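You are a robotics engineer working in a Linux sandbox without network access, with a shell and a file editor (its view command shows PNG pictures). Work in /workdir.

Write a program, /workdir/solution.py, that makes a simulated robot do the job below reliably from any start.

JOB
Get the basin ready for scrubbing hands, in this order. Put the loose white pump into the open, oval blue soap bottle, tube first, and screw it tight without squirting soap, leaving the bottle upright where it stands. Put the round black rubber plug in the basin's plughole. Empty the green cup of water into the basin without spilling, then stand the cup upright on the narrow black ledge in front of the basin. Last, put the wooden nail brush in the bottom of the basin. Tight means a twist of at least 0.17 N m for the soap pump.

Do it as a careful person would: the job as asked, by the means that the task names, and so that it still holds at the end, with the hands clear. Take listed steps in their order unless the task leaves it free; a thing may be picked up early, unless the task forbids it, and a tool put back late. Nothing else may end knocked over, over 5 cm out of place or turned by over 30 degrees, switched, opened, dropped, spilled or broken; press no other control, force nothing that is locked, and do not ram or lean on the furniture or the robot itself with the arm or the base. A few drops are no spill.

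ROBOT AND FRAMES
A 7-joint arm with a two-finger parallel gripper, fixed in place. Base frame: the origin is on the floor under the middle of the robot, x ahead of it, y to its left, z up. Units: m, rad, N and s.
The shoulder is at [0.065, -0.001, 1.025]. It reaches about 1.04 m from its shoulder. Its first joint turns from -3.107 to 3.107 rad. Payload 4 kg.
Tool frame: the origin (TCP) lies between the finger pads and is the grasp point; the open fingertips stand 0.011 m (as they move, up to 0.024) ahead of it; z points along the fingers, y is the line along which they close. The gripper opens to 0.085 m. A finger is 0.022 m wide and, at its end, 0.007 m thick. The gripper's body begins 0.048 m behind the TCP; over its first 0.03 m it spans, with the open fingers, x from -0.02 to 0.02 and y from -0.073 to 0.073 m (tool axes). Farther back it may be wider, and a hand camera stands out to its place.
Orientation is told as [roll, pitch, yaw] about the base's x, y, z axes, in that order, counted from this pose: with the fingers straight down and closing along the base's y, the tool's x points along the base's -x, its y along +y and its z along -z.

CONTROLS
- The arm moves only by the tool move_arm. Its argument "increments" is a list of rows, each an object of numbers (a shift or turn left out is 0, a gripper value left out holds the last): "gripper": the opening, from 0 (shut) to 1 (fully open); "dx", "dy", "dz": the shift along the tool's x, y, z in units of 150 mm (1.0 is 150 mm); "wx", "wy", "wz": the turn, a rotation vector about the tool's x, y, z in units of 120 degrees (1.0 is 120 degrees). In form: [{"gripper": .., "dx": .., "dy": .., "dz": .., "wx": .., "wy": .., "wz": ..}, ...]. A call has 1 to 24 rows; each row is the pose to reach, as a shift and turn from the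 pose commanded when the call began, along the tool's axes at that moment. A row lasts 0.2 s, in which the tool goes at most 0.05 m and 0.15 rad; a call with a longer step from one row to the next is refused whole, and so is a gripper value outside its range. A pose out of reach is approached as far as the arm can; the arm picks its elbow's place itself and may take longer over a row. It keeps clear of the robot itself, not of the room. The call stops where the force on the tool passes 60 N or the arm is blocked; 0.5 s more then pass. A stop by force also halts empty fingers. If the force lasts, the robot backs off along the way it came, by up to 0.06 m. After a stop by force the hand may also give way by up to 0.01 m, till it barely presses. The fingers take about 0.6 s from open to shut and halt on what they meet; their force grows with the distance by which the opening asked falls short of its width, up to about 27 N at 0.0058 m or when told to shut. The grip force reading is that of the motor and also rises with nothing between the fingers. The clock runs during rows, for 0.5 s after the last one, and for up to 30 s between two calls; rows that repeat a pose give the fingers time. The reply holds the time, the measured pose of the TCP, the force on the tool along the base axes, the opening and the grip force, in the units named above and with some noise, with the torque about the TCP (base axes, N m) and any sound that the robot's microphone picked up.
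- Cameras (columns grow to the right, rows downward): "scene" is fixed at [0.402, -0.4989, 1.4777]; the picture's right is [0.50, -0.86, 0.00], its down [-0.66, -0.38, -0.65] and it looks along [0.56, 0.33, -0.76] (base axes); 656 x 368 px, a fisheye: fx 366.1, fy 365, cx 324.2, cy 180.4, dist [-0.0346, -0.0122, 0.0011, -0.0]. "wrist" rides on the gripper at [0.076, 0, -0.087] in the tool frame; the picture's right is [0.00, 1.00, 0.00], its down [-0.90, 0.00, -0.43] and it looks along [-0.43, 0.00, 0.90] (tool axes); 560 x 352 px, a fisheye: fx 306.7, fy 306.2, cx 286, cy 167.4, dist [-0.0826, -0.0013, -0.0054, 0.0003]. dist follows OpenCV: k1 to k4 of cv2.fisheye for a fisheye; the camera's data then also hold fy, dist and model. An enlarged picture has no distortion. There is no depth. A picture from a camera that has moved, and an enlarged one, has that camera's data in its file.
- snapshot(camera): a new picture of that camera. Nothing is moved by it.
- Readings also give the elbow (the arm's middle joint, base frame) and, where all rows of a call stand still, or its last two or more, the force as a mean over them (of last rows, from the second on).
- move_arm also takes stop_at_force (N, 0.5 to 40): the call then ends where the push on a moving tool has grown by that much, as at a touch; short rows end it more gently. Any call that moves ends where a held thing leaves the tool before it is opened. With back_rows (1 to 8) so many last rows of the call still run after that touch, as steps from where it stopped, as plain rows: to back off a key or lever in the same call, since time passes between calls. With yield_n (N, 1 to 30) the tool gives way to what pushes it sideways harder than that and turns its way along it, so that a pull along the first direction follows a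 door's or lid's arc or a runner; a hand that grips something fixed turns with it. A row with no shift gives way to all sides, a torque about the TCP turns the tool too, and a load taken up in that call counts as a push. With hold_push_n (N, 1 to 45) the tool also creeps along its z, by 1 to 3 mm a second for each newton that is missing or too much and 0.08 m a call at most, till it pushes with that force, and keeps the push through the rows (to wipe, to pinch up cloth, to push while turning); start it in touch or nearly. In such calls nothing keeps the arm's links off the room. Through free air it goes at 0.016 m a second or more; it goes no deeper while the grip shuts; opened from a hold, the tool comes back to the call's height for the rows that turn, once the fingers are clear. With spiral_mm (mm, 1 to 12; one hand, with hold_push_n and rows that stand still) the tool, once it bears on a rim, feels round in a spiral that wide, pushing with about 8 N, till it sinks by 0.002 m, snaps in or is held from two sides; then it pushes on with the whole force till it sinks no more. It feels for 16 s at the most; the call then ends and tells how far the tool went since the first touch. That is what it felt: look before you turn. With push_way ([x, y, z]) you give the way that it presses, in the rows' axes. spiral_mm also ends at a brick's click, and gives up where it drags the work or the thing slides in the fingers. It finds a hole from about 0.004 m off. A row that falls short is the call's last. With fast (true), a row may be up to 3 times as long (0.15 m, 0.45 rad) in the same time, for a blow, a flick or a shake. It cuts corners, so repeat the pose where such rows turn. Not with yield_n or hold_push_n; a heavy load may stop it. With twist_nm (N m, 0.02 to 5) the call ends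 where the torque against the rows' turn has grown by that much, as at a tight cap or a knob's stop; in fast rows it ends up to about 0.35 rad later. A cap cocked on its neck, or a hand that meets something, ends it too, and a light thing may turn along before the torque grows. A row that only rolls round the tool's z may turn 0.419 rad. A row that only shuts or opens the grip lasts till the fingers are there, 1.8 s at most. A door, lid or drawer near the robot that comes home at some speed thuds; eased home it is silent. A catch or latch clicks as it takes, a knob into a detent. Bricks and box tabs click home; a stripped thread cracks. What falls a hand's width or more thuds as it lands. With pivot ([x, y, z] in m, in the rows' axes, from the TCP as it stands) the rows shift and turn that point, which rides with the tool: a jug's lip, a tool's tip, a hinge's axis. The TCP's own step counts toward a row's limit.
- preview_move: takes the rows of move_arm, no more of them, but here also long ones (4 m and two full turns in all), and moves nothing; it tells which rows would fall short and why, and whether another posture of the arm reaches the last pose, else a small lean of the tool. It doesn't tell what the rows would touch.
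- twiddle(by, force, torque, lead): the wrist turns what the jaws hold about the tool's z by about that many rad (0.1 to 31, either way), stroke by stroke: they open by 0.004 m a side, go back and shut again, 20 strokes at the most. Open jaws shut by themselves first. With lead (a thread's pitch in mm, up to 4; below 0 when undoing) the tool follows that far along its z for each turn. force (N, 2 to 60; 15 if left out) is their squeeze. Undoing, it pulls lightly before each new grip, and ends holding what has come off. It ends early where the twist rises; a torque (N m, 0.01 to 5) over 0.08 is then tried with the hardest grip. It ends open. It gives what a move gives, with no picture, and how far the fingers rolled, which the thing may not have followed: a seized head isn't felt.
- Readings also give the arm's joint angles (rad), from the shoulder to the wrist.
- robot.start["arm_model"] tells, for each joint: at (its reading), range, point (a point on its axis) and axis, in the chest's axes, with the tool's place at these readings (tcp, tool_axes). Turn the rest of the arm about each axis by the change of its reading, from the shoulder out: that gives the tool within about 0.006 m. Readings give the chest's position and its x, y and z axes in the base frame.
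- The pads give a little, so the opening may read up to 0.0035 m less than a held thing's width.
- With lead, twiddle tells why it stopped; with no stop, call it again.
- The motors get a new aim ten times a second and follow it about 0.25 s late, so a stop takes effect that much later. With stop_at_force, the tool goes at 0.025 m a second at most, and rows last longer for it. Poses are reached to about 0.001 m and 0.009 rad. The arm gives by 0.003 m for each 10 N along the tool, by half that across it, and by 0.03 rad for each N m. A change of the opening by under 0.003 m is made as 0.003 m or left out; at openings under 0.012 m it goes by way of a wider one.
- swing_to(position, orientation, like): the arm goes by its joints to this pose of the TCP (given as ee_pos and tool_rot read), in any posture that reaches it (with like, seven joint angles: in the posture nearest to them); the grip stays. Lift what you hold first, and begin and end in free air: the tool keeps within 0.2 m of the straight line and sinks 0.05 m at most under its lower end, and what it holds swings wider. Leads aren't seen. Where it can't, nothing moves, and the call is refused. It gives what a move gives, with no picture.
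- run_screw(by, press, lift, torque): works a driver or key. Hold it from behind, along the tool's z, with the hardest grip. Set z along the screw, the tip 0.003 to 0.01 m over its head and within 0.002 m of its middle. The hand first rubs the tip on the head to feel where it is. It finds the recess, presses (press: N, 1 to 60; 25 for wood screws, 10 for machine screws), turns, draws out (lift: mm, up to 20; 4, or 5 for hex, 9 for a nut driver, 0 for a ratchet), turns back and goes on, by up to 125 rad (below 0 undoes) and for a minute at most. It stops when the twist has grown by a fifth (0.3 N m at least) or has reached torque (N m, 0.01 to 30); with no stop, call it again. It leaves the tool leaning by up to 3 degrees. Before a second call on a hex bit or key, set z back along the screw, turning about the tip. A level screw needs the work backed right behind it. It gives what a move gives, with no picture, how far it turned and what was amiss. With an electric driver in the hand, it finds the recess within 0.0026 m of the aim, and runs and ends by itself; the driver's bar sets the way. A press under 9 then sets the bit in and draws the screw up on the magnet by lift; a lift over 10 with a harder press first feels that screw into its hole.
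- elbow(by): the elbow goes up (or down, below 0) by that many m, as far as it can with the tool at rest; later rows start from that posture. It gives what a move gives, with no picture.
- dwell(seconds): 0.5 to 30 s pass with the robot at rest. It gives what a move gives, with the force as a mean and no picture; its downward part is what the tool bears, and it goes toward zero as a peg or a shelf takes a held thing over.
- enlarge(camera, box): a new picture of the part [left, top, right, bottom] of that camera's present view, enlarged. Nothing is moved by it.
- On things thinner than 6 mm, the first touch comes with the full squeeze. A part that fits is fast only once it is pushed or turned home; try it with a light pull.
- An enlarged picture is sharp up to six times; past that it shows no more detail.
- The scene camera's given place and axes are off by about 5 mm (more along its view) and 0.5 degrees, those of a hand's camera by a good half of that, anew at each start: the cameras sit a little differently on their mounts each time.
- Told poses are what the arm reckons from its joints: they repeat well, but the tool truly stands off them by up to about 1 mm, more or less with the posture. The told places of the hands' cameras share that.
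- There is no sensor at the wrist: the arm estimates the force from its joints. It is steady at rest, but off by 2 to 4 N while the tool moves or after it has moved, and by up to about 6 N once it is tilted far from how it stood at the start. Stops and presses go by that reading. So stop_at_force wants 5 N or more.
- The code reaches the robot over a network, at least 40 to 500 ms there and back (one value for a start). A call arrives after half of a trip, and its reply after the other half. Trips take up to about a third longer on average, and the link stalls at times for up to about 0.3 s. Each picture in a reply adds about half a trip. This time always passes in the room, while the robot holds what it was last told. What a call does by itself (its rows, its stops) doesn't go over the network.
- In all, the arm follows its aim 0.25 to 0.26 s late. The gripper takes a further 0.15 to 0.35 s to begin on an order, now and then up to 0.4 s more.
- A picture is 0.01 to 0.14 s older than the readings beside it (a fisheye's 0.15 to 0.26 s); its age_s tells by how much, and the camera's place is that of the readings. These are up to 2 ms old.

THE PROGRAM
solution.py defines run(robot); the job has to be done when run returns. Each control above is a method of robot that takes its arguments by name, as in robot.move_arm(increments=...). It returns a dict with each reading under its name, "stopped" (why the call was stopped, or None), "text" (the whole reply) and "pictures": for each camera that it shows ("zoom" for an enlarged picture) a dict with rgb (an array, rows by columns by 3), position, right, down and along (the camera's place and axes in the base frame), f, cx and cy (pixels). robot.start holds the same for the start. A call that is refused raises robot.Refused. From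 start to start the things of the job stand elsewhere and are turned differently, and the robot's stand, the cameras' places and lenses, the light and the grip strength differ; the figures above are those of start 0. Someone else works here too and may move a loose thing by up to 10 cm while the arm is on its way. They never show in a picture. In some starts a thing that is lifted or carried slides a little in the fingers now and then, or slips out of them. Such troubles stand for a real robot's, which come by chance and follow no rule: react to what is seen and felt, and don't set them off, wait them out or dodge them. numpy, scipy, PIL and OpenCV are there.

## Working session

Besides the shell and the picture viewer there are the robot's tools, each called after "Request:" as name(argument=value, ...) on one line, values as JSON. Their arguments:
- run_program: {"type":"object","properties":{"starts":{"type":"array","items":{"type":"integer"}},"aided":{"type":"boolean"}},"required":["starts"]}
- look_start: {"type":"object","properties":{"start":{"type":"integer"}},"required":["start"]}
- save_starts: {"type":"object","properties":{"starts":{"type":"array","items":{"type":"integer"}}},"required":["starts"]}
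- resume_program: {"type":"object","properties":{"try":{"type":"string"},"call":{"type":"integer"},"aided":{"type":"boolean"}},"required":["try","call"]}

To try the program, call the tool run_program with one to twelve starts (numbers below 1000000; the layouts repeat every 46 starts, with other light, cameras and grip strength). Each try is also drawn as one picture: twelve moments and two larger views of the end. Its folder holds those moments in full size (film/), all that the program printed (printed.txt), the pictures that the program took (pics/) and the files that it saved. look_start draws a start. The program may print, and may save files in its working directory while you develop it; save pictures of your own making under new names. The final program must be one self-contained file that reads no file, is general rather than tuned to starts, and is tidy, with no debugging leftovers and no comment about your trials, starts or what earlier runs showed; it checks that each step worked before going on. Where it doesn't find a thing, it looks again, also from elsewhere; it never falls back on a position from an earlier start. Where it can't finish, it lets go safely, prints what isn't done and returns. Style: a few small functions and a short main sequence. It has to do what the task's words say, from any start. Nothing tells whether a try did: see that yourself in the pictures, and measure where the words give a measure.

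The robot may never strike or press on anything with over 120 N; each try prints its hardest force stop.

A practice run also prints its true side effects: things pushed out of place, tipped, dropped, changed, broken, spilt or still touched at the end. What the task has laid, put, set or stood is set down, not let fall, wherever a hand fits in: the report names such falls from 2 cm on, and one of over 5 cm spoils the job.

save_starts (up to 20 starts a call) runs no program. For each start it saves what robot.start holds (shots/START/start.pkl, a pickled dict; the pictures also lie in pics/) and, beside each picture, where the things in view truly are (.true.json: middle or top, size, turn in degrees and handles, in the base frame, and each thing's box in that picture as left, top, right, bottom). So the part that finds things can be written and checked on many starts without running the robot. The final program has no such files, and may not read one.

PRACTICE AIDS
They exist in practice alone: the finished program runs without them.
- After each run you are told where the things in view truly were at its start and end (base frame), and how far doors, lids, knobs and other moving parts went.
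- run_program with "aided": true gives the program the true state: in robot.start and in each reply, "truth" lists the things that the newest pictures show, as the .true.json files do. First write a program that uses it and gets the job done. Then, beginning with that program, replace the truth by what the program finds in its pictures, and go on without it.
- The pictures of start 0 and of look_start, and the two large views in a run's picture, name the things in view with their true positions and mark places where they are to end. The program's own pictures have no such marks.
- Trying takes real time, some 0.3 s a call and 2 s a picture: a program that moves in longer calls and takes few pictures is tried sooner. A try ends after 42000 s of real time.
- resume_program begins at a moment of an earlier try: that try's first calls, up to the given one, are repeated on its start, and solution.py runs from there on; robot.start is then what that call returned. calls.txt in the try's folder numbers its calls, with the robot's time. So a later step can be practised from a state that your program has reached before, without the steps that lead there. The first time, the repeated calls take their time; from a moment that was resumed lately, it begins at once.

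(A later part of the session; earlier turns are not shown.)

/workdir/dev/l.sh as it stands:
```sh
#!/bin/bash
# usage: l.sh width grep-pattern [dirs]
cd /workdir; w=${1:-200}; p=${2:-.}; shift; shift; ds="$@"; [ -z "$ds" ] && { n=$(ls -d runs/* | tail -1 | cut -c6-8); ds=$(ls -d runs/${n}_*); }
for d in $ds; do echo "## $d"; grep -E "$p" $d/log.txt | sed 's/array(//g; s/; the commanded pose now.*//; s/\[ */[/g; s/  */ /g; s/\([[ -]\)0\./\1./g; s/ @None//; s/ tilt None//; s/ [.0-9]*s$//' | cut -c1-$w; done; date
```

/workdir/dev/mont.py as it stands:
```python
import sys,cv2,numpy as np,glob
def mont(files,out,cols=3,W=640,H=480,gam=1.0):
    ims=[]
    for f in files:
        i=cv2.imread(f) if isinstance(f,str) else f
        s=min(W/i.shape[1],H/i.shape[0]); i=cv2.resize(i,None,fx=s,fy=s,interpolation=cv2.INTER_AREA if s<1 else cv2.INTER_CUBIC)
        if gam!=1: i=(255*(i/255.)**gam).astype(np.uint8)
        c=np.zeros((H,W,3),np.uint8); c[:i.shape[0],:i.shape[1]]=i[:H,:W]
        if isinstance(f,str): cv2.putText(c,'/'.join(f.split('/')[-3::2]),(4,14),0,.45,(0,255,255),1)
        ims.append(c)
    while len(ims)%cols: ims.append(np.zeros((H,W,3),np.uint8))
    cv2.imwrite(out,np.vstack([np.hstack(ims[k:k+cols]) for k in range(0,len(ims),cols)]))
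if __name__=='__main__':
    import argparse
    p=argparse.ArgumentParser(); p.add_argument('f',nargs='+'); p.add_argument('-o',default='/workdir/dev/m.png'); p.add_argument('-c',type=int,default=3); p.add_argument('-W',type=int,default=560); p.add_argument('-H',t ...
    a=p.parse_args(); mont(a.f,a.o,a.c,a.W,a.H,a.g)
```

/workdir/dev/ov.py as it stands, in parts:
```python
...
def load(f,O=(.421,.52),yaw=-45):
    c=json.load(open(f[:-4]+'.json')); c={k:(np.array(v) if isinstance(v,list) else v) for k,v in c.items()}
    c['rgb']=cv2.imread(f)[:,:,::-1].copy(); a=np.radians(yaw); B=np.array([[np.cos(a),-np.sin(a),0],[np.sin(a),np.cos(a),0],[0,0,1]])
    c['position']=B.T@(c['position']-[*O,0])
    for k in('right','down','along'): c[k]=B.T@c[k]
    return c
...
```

```bash
cd /workdir/dev && ./l.sh 150 '^(!!|  H|==|  f (locate_top|still|locate<|look_at<locate<(put|emp|take|locate_top)))|insert_pump.*(sank|felt|spiral)' runs/029_start140 | head -90
```

```text
## runs/029_start140
===== get_bearings [. . .]
===== insert_pump [-4.0207 4.0212 5.0044]
 f look_at<locate<locate_top< bottle .57 [.0112 -.2468] 0 off 11.1 err [-1.5 .8] 6 z .805 tilt 0
 f locate_top<insert_pump neck 1.17 [.0117 -.2489] 0 off 2.2 err [-1. -1.3] 0 z .805 tilt 0
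 f look_at<locate<take<insert pump .80 [.066 -.23 ] 160 off .9 err [-1. -.9] -0 z .758 tilt 90
 f still_there<take<insert_pu pump .79 [.0652 -.2297] 160 off .8 err [-1.7 -.7] -0 z .758 tilt 90
 f still_there<take<insert_pu pump .78 [.0652 -.2297] 160 off .8 err [-1.7 -.7] -0 z .758 tilt 90
 f still_there<take<insert_pu pump .80 [.0649 -.2305] 160 off 1.1 err [-2. -1.4] -0 z .758 tilt 90
 H pump in tool [-.8 1.1 . ] world [.9 .8 -.5] tilt 90 expected 90 @ None None
 H pump in tool [-1.4 .7 . ] world [1.2 .3 -.9] tilt 90 expected 90 @ None None
 f look_at<locate<locate_top< bottle .66 [.0115 -.2491] -12 off 10.2 err [-1.1 -1.4] -6 z .805 tilt 0
 f locate_top<insert_pump neck 1.14 [.0114 -.2488] -12 off .3 err [-1.3 -1.1] 0 z .805 tilt 0
 f look_at<locate<take<insert pump .78 [.0655 -.2303] 160 off 1.2 err [-1.4 -1.2] -0 z .758 tilt 90
 f still_there<take<insert_pu pump .77 [.0647 -.23 ] 160 off .8 err [-2.2 -.9] -0 z .758 tilt 90
 f still_there<take<insert_pu pump .76 [.0647 -.23 ] 160 off .8 err [-2.2 -.9] -0 z .758 tilt 90
 f still_there<take<insert_pu pump .80 [.0647 -.23 ] 160 off .8 err [-2.2 -.9] -0 z .758 tilt 90
 H pump in tool [-.4 -.3 .3] world [-. -.3 -.5] tilt 90 expected 90 @ None None
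 H pump in tool [-.9 -.4 .6] world [.2 -.5 -1. ] tilt 90 expected 90 @ None None
 H pump in tool [-.4 -.9 .4] world [1. -.3 -. ] tilt 1 expected 0 @ None None
 H pump in tool [-.5 -.1 .4] world [.6 .3 .2] tilt 1 expected 0 @ None None
m press<insert_pump 161.1 [.0043 -.2551 .8733] q [-.1 .6 .1 2.2 1.4 .9 .4] F [1. -2. 2.] w .0278 32.2 ['the tool went since the first touch: [-.0008, 
===== tighten_pump [-4.0207 4.0212 5.0044]
 f look_at<locate<locate_top< bottle .38 [.0131 -.2495] -17 off 1.6 err [.4 -1.8] -10 z .805 tilt 0
 f look_at<locate<locate_top< bottle .43 [.0127 -.2491] -14 off 9.7 err [.1 -1.5] -7 z .805 tilt 0
 f locate_top<tighten_pump spout .54 [.0136 -.2488] -36 off .9 err [.9 -1.2] -2 z .817 tilt 0
 f look_at<locate<locate_top< bottle .45 [.0119 -.2476] -16 off 1.8 err [-.8 -1.4] -6 z .805 tilt 0
 f locate_top<twist_head<tigh spout .50 [.0107 -.2472] -164 off 1.3 err [-2. -.9] 0 z .816 tilt 0
 f look_at<locate<locate_top< bottle .45 [.0074 -.2504] -15 off 5.3 err [-2.5 -1.4] -6 z .805 tilt 0
 f locate_top<twist_head<tigh spout .50 [.0084 -.2488] 66 off 1.9 err [-1.5 .3] 0 z .815 tilt 0
 f look_at<locate<locate_top< bottle .43 [.0063 -.251 ] -16 off 1.2 err [-2.1 -1.9] -6 z .805 tilt 0
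 f locate_top<twist_head<tigh spout .41 [.0089 -.2514] -66 off 2.6 err [.4 -2.3] -3 z .814 tilt 0
 f look_at<locate<locate_top< bottle .42 [.0082 -.2501] -14 off 2.1 err [-1.7 .3] -1 z .805 tilt 0
 f locate_top<twist_head<tigh spout .54 [.008 -.2495] 169 off .7 err [-1.9 1. ] 2 z .813 tilt 0
 f look_at<locate<locate_top< bottle .47 [.006 -.2509] 74 off 2.3 err [-.3 -1.1] 7 z .805 tilt 0
 f locate_top<twist_head<tigh spout .49 [.0058 -.25 ] 39 off .9 err [-.5 -.2] -1 z .813 tilt 0
 f look_at<locate<locate_top< bottle .45 [.0052 -.2493] -13 off 1.7 err [-.4 -1.7] 6 z .805 tilt 0
 f locate_top<twist_head<tigh spout .51 [.003 -.2491] 131 off 2.3 err [-2.6 -1.4] -2 z .813 tilt 0
===== put_plug [-4.0207 4.0212 5.0044]
 f look_at<locate<take<put_pl plug 1.25 [.186 -.1802] 0 off .3 err [-.6 -1.9] 0 z .763 tilt 0
 f locate<take<put_plug ring .36 [.186 -.1802] 6 off .0 err [-.6 -1.9] -5 z .763 tilt 0
 f still_there<take<put_plug plug 1.12 [.185 -.1803] 6 off 1.0 err [-1.6 -2. ] 0 z .763 tilt 0
 f still_there<take<put_plug plug .22 [.1783 -.1898] 6 off 12.3 err [2.9 50.8] 0 z .763 tilt 0
 f look_at<locate<take<put_pl plug .11 [.1853 -.1826] 0 off 2.5 err [10. 57.9] 0 z .763 tilt 0
 f look_at<locate<take<put_pl plug 1.35 [.1739 -.2416] 0 off .3 err [-1.4 -1. ] 0 z .763 tilt 0
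 f locate<take<put_plug ring .42 [.1739 -.2416] 0 off .0 err [-1.4 -1. ] -4 z .763 tilt 0
 f still_there<take<put_plug plug 1.42 [.1739 -.2416] 0 off .0 err [-1.4 -1. ] 0 z .763 tilt 0
 f still_there<take<put_plug plug 1.36 [.1739 -.2416] 0 off .0 err [-1.4 -1. ] 0 z .763 tilt 0
 f still_there<take<put_plug plug 1.37 [.1739 -.2416] 0 off .0 err [-1.4 -1. ] 0 z .763 tilt 0
 H plug in tool [-.2 1.9 -. ] world [.7 1.8 . ] tilt 0 expected 0 @ None None
 H plug in tool [-.9 .3 .4] world [-.5 -.6 -.6] tilt 0 expected 0 @ None None
 f look_at<locate<put_plug plug 1.24 [.0023 -.0049] 0 off .5 err [-.5 -2. ] 0 z .791 tilt 1
 f locate<put_plug ring .54 [.0023 -.0049] 30 off .0 err [-.5 -2. ] 0 z .791 tilt 1
===== empty_cup [-4.0207 4.0212 5.0044]
 f look_at<locate<take<empty_ cup .09 [-.1568 -.2208] 0 off 25.2 err [-479.9 236.9] 0 z .794 tilt 0
 f look_at<locate<take<empty_ cup .08 [-.1564 -.2208] 0 off 24.9 err [-479.5 236.9] 0 z .794 tilt 0
 f look_at<locate<take<empty_ cup .77 [.3219 -.4586] 0 off 1.2 err [-1.2 -.9] 0 z .794 tilt 0
 f still_there<take<empty_cup cup .74 [.3211 -.4586] 0 off .8 err [-2. -.9] 0 z .794 tilt 0
 f still_there<take<empty_cup cup .73 [.3211 -.4586] 0 off .8 err [-2. -.9] 0 z .794 tilt 0
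 f still_there<take<empty_cup cup .81 [.3204 -.4586] 0 off 1.5 err [-2.8 -.9] 0 z .794 tilt 0
 H cup in tool [.6 .5 .6] world [-.2 .9 . ] tilt 0 expected 0 @ None None
 H cup in tool [.2 -.7 .6] world [-.9 -. -.3] tilt 0 expected 0 @ None None
 H cup in tool [.5 -.4 -. ] world [-.5 .1 .4] tilt 0 expected 0 @ None None
 H cup in tool [.6 -.5 .8] world [-.3 1.1 . ] tilt 112 expected 68 @ None None
 H cup in tool [.8 -.4 .2] world [-.7 .2 .4] tilt 0 expected 0 @ None None
 f look_at<locate<empty_cup cup .86 [.1696 -.2455] 0 off 1.2 err [-.8 -1.4] 0 z .794 tilt 0
!! there is still water in the cup empty_cup
 f look_at<locate<take<empty_ cup .85 [.1691 -.2454] 0 off 1.0 err [-1.3 -1.3] 0 z .794 tilt 0
 f still_there<take<empty_cup cup .78 [.1683 -.2454] 0 off .8 err [-2.1 -1.3] 0 z .794 tilt 0
 f still_there<take<empty_cup cup .84 [.1683 -.2454] 0 off .8 err [-2.1 -1.3] 0 z .794 tilt 0
 f still_there<take<empty_cup cup .81 [.1691 -.2447] 0 off .8 err [-1.3 -.6] 0 z .794 tilt 0
 H cup in tool [-.1 .8 -.2] world [.6 .6 . ] tilt 0 expected 0 @ None None
 H cup in tool [.1 .5 -.5] world [.5 .2 .4] tilt 0 expected 0 @ None None
 H cup in tool [.1 .4 .5] world [.1 .6 -.2] tilt 0 expected 0 @ None None
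 H cup in tool [.1 .5 -.4] world [.3 -.5 -.4] tilt 112 expected 68 @ None None
 H cup in tool [.1 1.3 .4] world [.3 1.3 -.1] tilt 0 expected 0 @ None None
 f look_at<locate<empty_cup cup .86 [.169 -.2447] 0 off 1.6 err [-.7 -1.3] 0 z .794 tilt 0
===== put_brush [-4.0207 4.0212 5.0044]
 f look_at<locate<take<put_br brush .81 [-.1871 -.2061] 52 off 1.7 err [-1.1 -1.6] -0 z .761 tilt 0
 f still_there<take<put_brush brush .82 [-.1873 -.2047] 52 off 1.4 err [-1.3 -.2] -0 z .761 tilt 0
 f still_there<take<put_brush brush .75 [-.1867 -.2039] 52 off 2.2 err [-.7 .6] -0 z .761 tilt 0
 f still_there<take<put_brush brush .74 [-.1875 -.2033] 52 off 2.8 err [-1.5 1.2] -0 z .761 tilt 0
 H brush in tool [-1.4 2.7 1.8] world [-1.7 3. . ] tilt 1 expected 0 @ None None
 H brush in tool [-1.9 3.2 1.3] world [-.8 3.8 . ] tilt 13 expected 12 @ None None
 f look_at<locate<put_brush brush .67 [.0368 -.0274] 36 off 25.8 err [-1.3 -.4] 0 z .798 tilt 5
 f look_at<locate<put_brush brush .86 [.0371 -.0269] 36 off .6 err [-1.1 .1] 0 z .798 tilt 5
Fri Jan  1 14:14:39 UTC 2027
```

```bash
cd /workdir/dev && cat > t13.py <<'E'
import json,glob,sys,cv2,numpy as np,pickle
from mont import mont
def zooms(run,near,z=None):
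    out=[]
    for f in sorted(glob.glob(f'/workdir/runs/{run}/pics/*_zoom.png')):
        c=json.load(open(f[:-4]+'.json'))
        if np.hypot(*(np.array(c['position'][:2])-near))<.02 and c['along'][2]<-.9: out.append(f)
    return out
if __name__=='__main__':
    a=zooms('029_start100',(.248,.406))[1:5]; b=zooms('029_start140',(.372,-.287))[3:7]; c=zooms('029_start140',(.262,-.403))[-3:]+zooms('029_start100',(.507,.137))[-1:]
    mont(a+b+c,'m.png',4,400,400)
E
python3 t13.py; ./l.sh 170 '^m' runs/029_start100 | grep -B3 -A3 'press<free_hand' | head -9
```

```text
m empty_cup 458.8 [.0473 -.0602 .9986] q [.2 1.3 -1.3 .9 . 1.4 -1.1] F [1. 1. -3.] w .07 30.3 
m empty_cup 465.6 [.0146 -.0803 .9812] q [1.3 .6 -.2 1.7 1.4 1. -2.1] F [-1. -1. -1.] w .07 30.1 
m reach<travel<bring<empty_c 466.7 [.0202 -.0796 1.0395] q [1.2 .5 -.3 1.7 1.3 1. -2. ] F [-2. -2. -.] w .07 30.7 
m press<free_hand 468.0 [.0195 -.0797 1.0379] q [1.2 .5 -.3 1.7 1.3 1. -2. ] F [-2. -2. -1.] w .07 29.8 
m grip<free_hand 468.8 [.0197 -.0797 1.0381] q [1.2 .5 -.3 1.7 1.3 1. -2. ] F [-2. -2. -1.] w .07 30.2 
m free_hand 469.7 [.0205 -.0796 1.0604] q [1.2 .5 -.3 1.6 1.3 1.1 -1.9] F [-1. -1. -.] w .07 30.2 
m swing<travel<free_hand 472.7 [.3416 -.3204 .9708] q [.8 .7 . 1.5 .6 1.7 -2.5] F [-. 1. -2.] w .07 30.5 
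--
m empty_cup 548.9 [.0466 -.0604 .9976] q [.2 1.3 -1.2 .9 . 1.4 -1. ] F [1. 1. -1.] w .07 31.8 
```

View /workdir/dev/m.png

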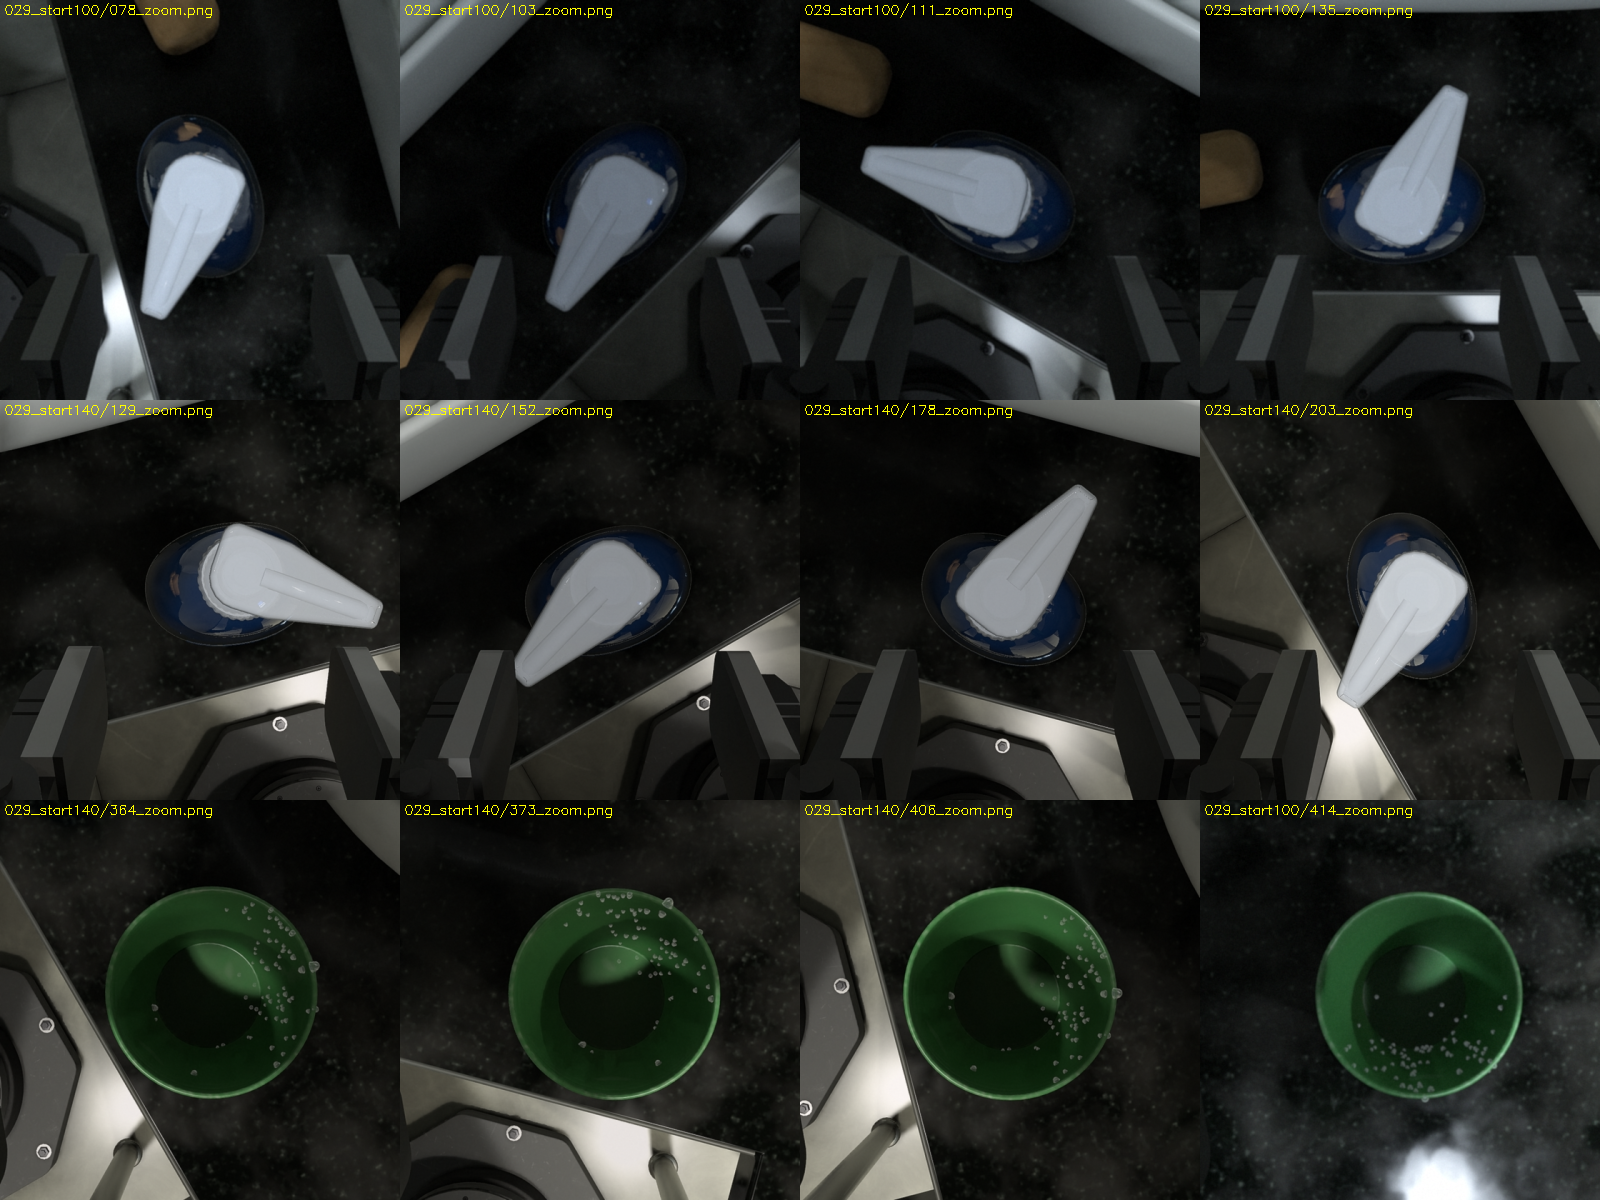

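```bash
cd /workdir/dev && wc -l p1_arm.py p2_plan.py p3_cam.py p4_task.py shim.py && cat p1_arm.py p2_plan.py
```

```text
  192 p1_arm.py
  143 p2_plan.py
  262 p3_cam.py
  308 p4_task.py
   78 shim.py
  983 total
"""Get a basin ready: screw the pump into the soap bottle, plug the basin, empty the cup, put the brush in.

Poses are 4 x 4 matrices in the basin's frame: the origin is on the floor under the basin's middle,
x runs to the right along the basin, y towards the wall with the tap, z up.
"""
from collections import namedtuple
from contextlib import suppress
from itertools import product

import cv2
import numpy as np
from scipy.spatial.transform import Rotation, Slerp

X, Y, Z = np.eye(3)
DEG = np.pi / 180
FINGERS_DOWN = np.diag([-1., 1., -1., 1.])
OPEN = .085


class Trouble(Exception):
    """A step did not come out as it should."""


def require(condition, complaint):
    if not condition:
        raise Trouble(complaint)


# ---------------------------------------------------------------- geometry

def shift(x=0., y=0., z=0.):
    pose = np.eye(4)
    pose[:3, 3] = x, y, z
    return pose


def turn(axis, angle):
    pose = np.eye(4)
    pose[:3, :3] = cv2.Rodrigues(np.asarray(axis, float) * angle)[0]
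    return pose


def frame(x, y, z, origin):
    return np.vstack([np.column_stack([x, y, z, origin]), [0, 0, 0, 1]])


def place(pose):
    return pose[..., :3, 3]


def carry(pose, points):
    """Points given in the frame of a pose, as seen from outside it."""
    return points @ np.swapaxes(pose[..., :3, :3], -1, -2) + place(pose)[..., None, :]


def yaw_of(pose):
    return np.arctan2(pose[1, 0], pose[0, 0])


def gap(a, b):
    return np.linalg.norm(place(a) - place(b), axis=-1)


def angle_between(a, b):
    return Rotation.from_matrix(a[:3, :3].T @ b[:3, :3]).magnitude()


def at_least(pose, x=-np.inf, z=-np.inf):
    return shift(max(0, x - pose[0, 3]), 0, max(0, z - pose[2, 3])) @ pose


def wrap(angle, period=2 * np.pi):
    return (angle + period / 2) % period - period / 2


def headings(step):
    return np.arange(0, 360, step) * DEG


def pointing(heading, tilt, lean=0.):
    """The tool tilted from straight down towards a heading, camera on top, and leant sideways."""
    return turn(Z, heading) @ turn(X, lean) @ turn(Y, np.pi - tilt) @ turn(Z, np.pi)


def resample(poses, step=.04, spin=.13, count=None):
    """Evenly spaced poses along a path, without its first."""
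    poses = np.array(poses)
    turns = Rotation.from_matrix(poses[:, :3, :3])
    effort = np.maximum(gap(poses[1:], poses[:-1]) / step, (turns[1:] * turns[:-1].inv()).magnitude() / spin)
    marks = np.r_[0, np.cumsum(effort + 1e-6)]
    stops = np.linspace(0, marks[-1], (count or int(marks[-1]) + 1) + 1)[1:]
    path = np.tile(np.eye(4), (len(stops), 1, 1))
    path[:, :3, :3] = Slerp(marks, turns)(stops).as_matrix()
    path[:, :3, 3] = np.transpose([np.interp(stops, marks, axis) for axis in place(poses).T])
    return path


# ---------------------------------------------------------------- the arm

class Arm:
    """The robot's controls, readings and kinematics in a frame of one's choice."""

    UPPER_ARM, FOREARM, HAND = .42, .314, .31

    def __init__(self, robot):
        self.robot, self.reply = robot, robot.start
        self.base, self.mount = np.eye(4), np.eye(4)
        self.set_frame(np.eye(4))

    def set_frame(self, origin):
        """Go on in the frame that has this pose in the present one."""
        start, model = self.robot.start, self.robot.start['arm_model']
        self.base = np.linalg.inv(origin) @ self.base
        chest = self.base @ frame(*start['chest axes'], start['chest position'])
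        self.zero, self.limits = np.array(model['at']), np.array(model['range'])
        self.pivots = carry(chest, np.array(model['point']))
        self.shafts = np.array(model['axis']) @ chest[:3, :3].T
        self.shafts /= np.linalg.norm(self.shafts, axis=1, keepdims=True)
        self.tool = chest @ frame(*model['tool_axes'], model['tcp'])
        self.read(self.reply)

    def read(self, reply):
        self.reply, self.joints, self.width = reply, np.array(reply['joint angles']), reply['gripper_width']
        roll, pitch, yaw = reply['tool_rot']
        self.pose = self.base @ shift(*reply['ee_pos']) @ turn(Z, yaw) @ turn(Y, pitch) @ turn(X, roll) @ FINGERS_DOWN
        self.force = self.base[:3, :3] @ reply['wrist_force']
        return reply['stopped']

    def forward(self, joints):
        """Tool poses, joint places and joint axes for rows of joint angles."""
        link = np.tile(np.eye(4), (len(joints), 1, 1))
        pivots, shafts = np.zeros((2, len(joints), 7, 3))
        for i in range(7):
            pivots[:, i], shafts[:, i] = link[:, :3] @ np.r_[self.pivots[i], 1], link[:, :3, :3] @ self.shafts[i]
            bend = Rotation.from_rotvec(np.outer(joints[:, i] - self.zero[i], self.shafts[i])).as_matrix()
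            link[:, :3, :3] = link[:, :3, :3] @ bend
            link[:, :3, 3] = pivots[:, i] - link[:, :3, :3] @ self.pivots[i]
        return link @ self.tool, pivots, shafts

    def postures(self, poses):
        """Joint angles with the elbow up, and how much reach there is to spare, for rows of tool poses."""
        wrist = (place(poses) - self.HAND * poses[:, :3, 2] - self.pivots[1]) @ self.base[:3, :3]
        upper, fore, far = self.UPPER_ARM, self.FOREARM, np.linalg.norm(wrist, axis=1)
        span = np.clip(far, .15, upper + fore - .001)
        joints = np.zeros((len(poses), 7))
        joints[:, 0] = np.arctan2(wrist[:, 1], wrist[:, 0])
        joints[:, 3] = np.arccos((span ** 2 - upper ** 2 - fore ** 2) / (2 * upper * fore))
        joints[:, 1] = np.arccos(wrist[:, 2] / far) - np.arcsin(fore * np.sin(joints[:, 3]) / span)
        rest = np.swapaxes(self.forward(joints)[0], 1, 2)[:, :3, :3] @ poses[:, :3, :3]
        joints[:, 4] = np.arctan2(rest[:, 1, 2], -rest[:, 0, 2])
        joints[:, 5] = np.arccos(np.clip(rest[:, 2, 2], -1, 1))
        joints[:, 6] = np.arctan2(rest[:, 2, 1], rest[:, 2, 0])
        return joints, upper + fore - far

    def send(self, poses, **options):
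        """One call with a row for each pose; tells why it stopped, if it did."""
        rows = []
        for step in np.linalg.inv(self.pose) @ poses:
            values = np.r_[place(step) / .15, Rotation.from_matrix(step[:3, :3]).as_rotvec() / (120 * DEG)]
            rows.append(dict(zip(('dx', 'dy', 'dz', 'wx', 'wy', 'wz'), values.tolist())))
        return self.read(self.robot.move_arm(increments=rows, **options))

    def move(self, *poses, step=.04, spin=.13, **options):
        """Go through poses, till something stops the arm."""
        path = resample([self.pose, *poses], step, spin)
        for part in np.array_split(path, -(-len(path) // 22)):
            stopped = self.send(part, **options)
            if stopped:
                return stopped
        return None

    def reach(self, pose, within=.001, **pace):
        """Go to a pose in free air and correct what it was missed by."""
        for _ in range(4):
            stopped = self.move(pose, **pace)
            if stopped or gap(self.pose, pose) < within:
                break
        require(not stopped and gap(self.pose, pose) < .005, 'the arm could not get to its place')

    def swing(self, pose, joints):
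        goal = np.linalg.inv(self.base) @ pose
        angles = Rotation.from_matrix((goal @ FINGERS_DOWN)[:3, :3]).as_euler('xyz')
        reply = self.robot.swing_to(position=place(goal).tolist(), orientation=angles.tolist(), like=joints.tolist())
        require(not self.read(reply), 'the arm was stopped on its way')

    def press(self, force, rows=6, **options):
        """Stand still and push straight down; a force of 1 N takes an earlier push off again."""
        return self.send([self.pose] * rows, hold_push_n=force, push_way=(-self.pose[2, :3]).tolist(), **options)

    def grip(self, width):
        self.read(self.robot.move_arm(increments=[{'gripper': float(min(1, width / OPEN))}]))
        return self.width


# ---------------------------------------------------------------- keeping clear

TOP, RIM, BASIN_FLOOR = .744, .873, .776
BASIN_HALF = np.array([.237, .175])
FURNITURE = [  # opposite corners of boxes
    ((-.9, -2, 0), (-.275, 1, 3)),  # wall on the left
    ((-1, .225, 0), (.56, .9, 3)),  # wall behind the basin
    ((-.025, .075, .99), (.03, .23, 1.12)),  # tap
    ((-.28, .14, 1.22), (.56, .23, 2)),  # towel
    ((-.28, -.33, 1.16), (-.2, -.05, 1.37)),  # towel ring
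    ((.585, -.27, 0), (1.5, .3, .91)),  # things at the back of the counter
    ((.66, -.56, 0), (1.5, .3, 1))]  # things farther along the counter
BULK = {  # half length, half width, corner radius, height
    'bottle': (.041, .029, .028, .1), 'pump': (.076, .015, .01, .03), 'plug': (.024, .024, .024, .038),
    'cup': (.037, .037, .037, .1), 'brush': (.048, .018, .008, .034), 'neck': (.013, .013, .013, .122),
    'spout': (.036, .016, .012, .16)}


def box_distance(points, half, radius=0.):
    """Signed distance to a centred box whose upright edges are rounded."""
    beyond = np.abs(points) - half
    x, y, up = beyond[..., 0] + radius, beyond[..., 1] + radius, beyond[..., 2]
    side = np.hypot(np.maximum(x, 0), np.maximum(y, 0)) + np.minimum(np.maximum(x, y), 0) - radius
    return np.hypot(np.maximum(side, 0), np.maximum(up, 0)) + np.minimum(np.maximum(side, up), 0)


def basin_distance(points):
    """Roughly the signed distance to the basin's shell."""
    flat, z = np.abs(points[..., :2]) / BASIN_HALF + 1e-9, points[..., 2]
    size = (flat ** 4).sum(-1) ** .25
    outside = (size - 1) / np.linalg.norm((flat / size[..., None]) ** 3 / BASIN_HALF, axis=-1)
    outer = outside + np.interp(z, [TOP, .775, .81, RIM], [.04, .02, .008, 0])
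    inner = -outside - np.interp(z, [BASIN_FLOOR, .79, .82, RIM], [.09, .05, .025, .012])
    return np.hypot(np.maximum(np.maximum(outer, inner), 0), np.maximum(z - RIM, 0)) + np.minimum(
        np.maximum(np.maximum(outer, inner), z - RIM), 0)


def fingertip(width):
    """How far the fingertips stand ahead of the TCP."""
    return .024 - .013 * (width / OPEN) ** 2.5


def hand_balls(width):
    """The hand as balls: x, y, z in the tool's frame, and radius."""
    pad, tip = width / 2, fingertip(width)
    finger = [(.008, pad + .0035, tip - .003, .004), (.008, pad + .0035, tip - .022, .004),
              (.006, pad + .014, tip - .05, .013), (.006, pad * .6 + .032, -.055, .014),
              (.006, pad * .2 + .05, -.078, .014)]
    body = [(0, .02, -.068, .021), (.08, .008, -.102, .023), (.055, .025, -.154, .024)]
    return np.array([(x * a, y * b, z, r) for x, y, z, r in finger for a in (-1, 1) for b in (-1, 1)]
                    + [(x, y * b, z, r) for x, y, z, r in body for b in (-1, 1)] + [(-.04, 0, -.103, .022)]
                    + [(0, 0, z, .044) for z in (-.11, -.15, -.19, -.23, -.27, -.31)])


def load_balls(name, hold):
    """A held thing as balls in the tool's frame."""
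    length, width, _, height = BULK[name]
    radius = min(width, height / 2)
    centres = np.array([(x, 0, z) for x in np.linspace(radius - length, length - radius, 7)
                        for z in (radius, height - radius)])
    return np.c_[carry(hold, centres), np.full(len(centres), radius)]


class Cell:
    """The arm, where things are known to be, and what is in the hand."""

    def __init__(self, robot):
        self.arm = Arm(robot)
        self.things = {}
        self.load, self.source = np.zeros((0, 4)), None

    def clearance(self, points, ignore=()):
        distances = [basin_distance(points)]
        for low, high in np.array(FURNITURE):
            distances.append(box_distance(points - (low + high) / 2, (high - low) / 2))
        for name, pose in self.things.items():
            if name in BULK and name not in ignore:
                length, width, radius, height = BULK[name]
                local = (points - place(pose)) @ pose[:3, :3] - Z * height / 2
                distances.append(box_distance(local, (length, width, height / 2), radius))
        return np.min(distances, axis=0)

    def room(self, poses, joints, width=None, load=None, ignore=()):
        """How far hand, load and forearm are from everything else, for rows of poses."""
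        arm = self.arm
        balls = np.vstack([hand_balls(arm.width if width is None else width), self.load if load is None else load])
        hand, radii, body = carry(poses, balls[:, :3]), balls[:, 3], balls[:, 2] < -.05
        pivots = arm.forward(joints)[1]
        return np.min([(self.clearance(hand, ignore) - radii).min(1),
                       (hand[..., 2] - radii - TOP)[:, body].min(1),
                       (box_distance(hand - arm.pivots[1] + Z * .5, (.07, .07, .56), .07) - radii).min(1),
                       self.clearance(np.linspace(pivots[:, 3], pivots[:, 5], 5)).min(0) - .055], axis=0)

    def rate(self, paths, **how):
        """A mark for each path: 1 with room to spare everywhere, below 0 where it collides or can't be reached."""
        arm, poses = self.arm, np.reshape(paths, (-1, 4, 4))
        joints, spare = arm.postures(poses)
        room = self.room(poses, joints, **how)
        slack = np.minimum(joints - arm.limits[:, 0], arm.limits[:, 1] - joints).min(1)
        marks = np.min([room / .025, slack / .35, (joints[:, 5] - .05) / .5, spare / .03], axis=0)
        jumps = np.abs(np.diff(joints.reshape(len(paths), -1, 7), axis=1)).max(axis=(1, 2), initial=0)
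        return np.where(jumps < 2, marks.reshape(len(paths), -1).min(1).clip(max=1), -9)

    def choose(self, paths, costs=0, **how):
        """The best of some paths, with an eye to their costs."""
        marks = self.rate(paths, **how)
        best = np.argmax(np.where(marks > .3, 9 + marks - costs, marks))
        require(marks[best] > .05, 'there is no clear way')
        return paths[best]

    def effort(self, poses):
        """How far the joints have to turn to get to each pose."""
        return np.abs(self.arm.postures(np.array(poses))[0] - self.arm.joints).max(1)

    def detour(self, goal):
        """The best places to begin and end a swing to a goal: high enough up and far enough from the wall."""
        arm, routes = self.arm, []
        for left, height in product((-1, -.08, .02), (0, .97, 1.04, 1.11)):
            poses = np.array([arm.pose, at_least(arm.pose, left, height), at_least(goal, left, height), goal])
            stops, spare = arm.postures(poses)
            stops[:2] += arm.joints - stops[0]
            joints = np.vstack([np.linspace(*stops[i:i + 2], count) for i, count in enumerate((5, 24, 5))])
            room = self.room(arm.forward(joints)[0], joints)
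            risk = (np.minimum(room - .04, 0) ** 2).sum() * 100 + gap(poses[::2], poses[1::2]).sum() / 10
            within = (np.abs(stops[1:]) < arm.limits[:, 1]).all() and spare[1:].min() > 0
            routes.append((risk + 9 * (not within), room[6:28].min(), poses[1], poses[2], stops[2]))
        _, room, *route = min(routes, key=lambda route: route[0])
        require(room > 0, 'there is no clear way')
        return route

    def travel(self, goal):
        """Go to a pose: straight if that is clear and leaves the elbow up, else by way of the joints."""
        arm = self.arm
        if (abs(arm.joints[2]) > .5 or angle_between(arm.pose, goal) > .8
                or self.rate([resample([arm.pose, goal], count=16)])[0] < .6):
            begin, end, joints = self.detour(goal)
            if gap(begin, arm.pose) > .005:
                arm.reach(begin, within=.005)
            arm.swing(end, joints)
        if gap(arm.pose, goal) > .005 or angle_between(arm.pose, goal) > .03:
            arm.reach(goal, within=.005)
```

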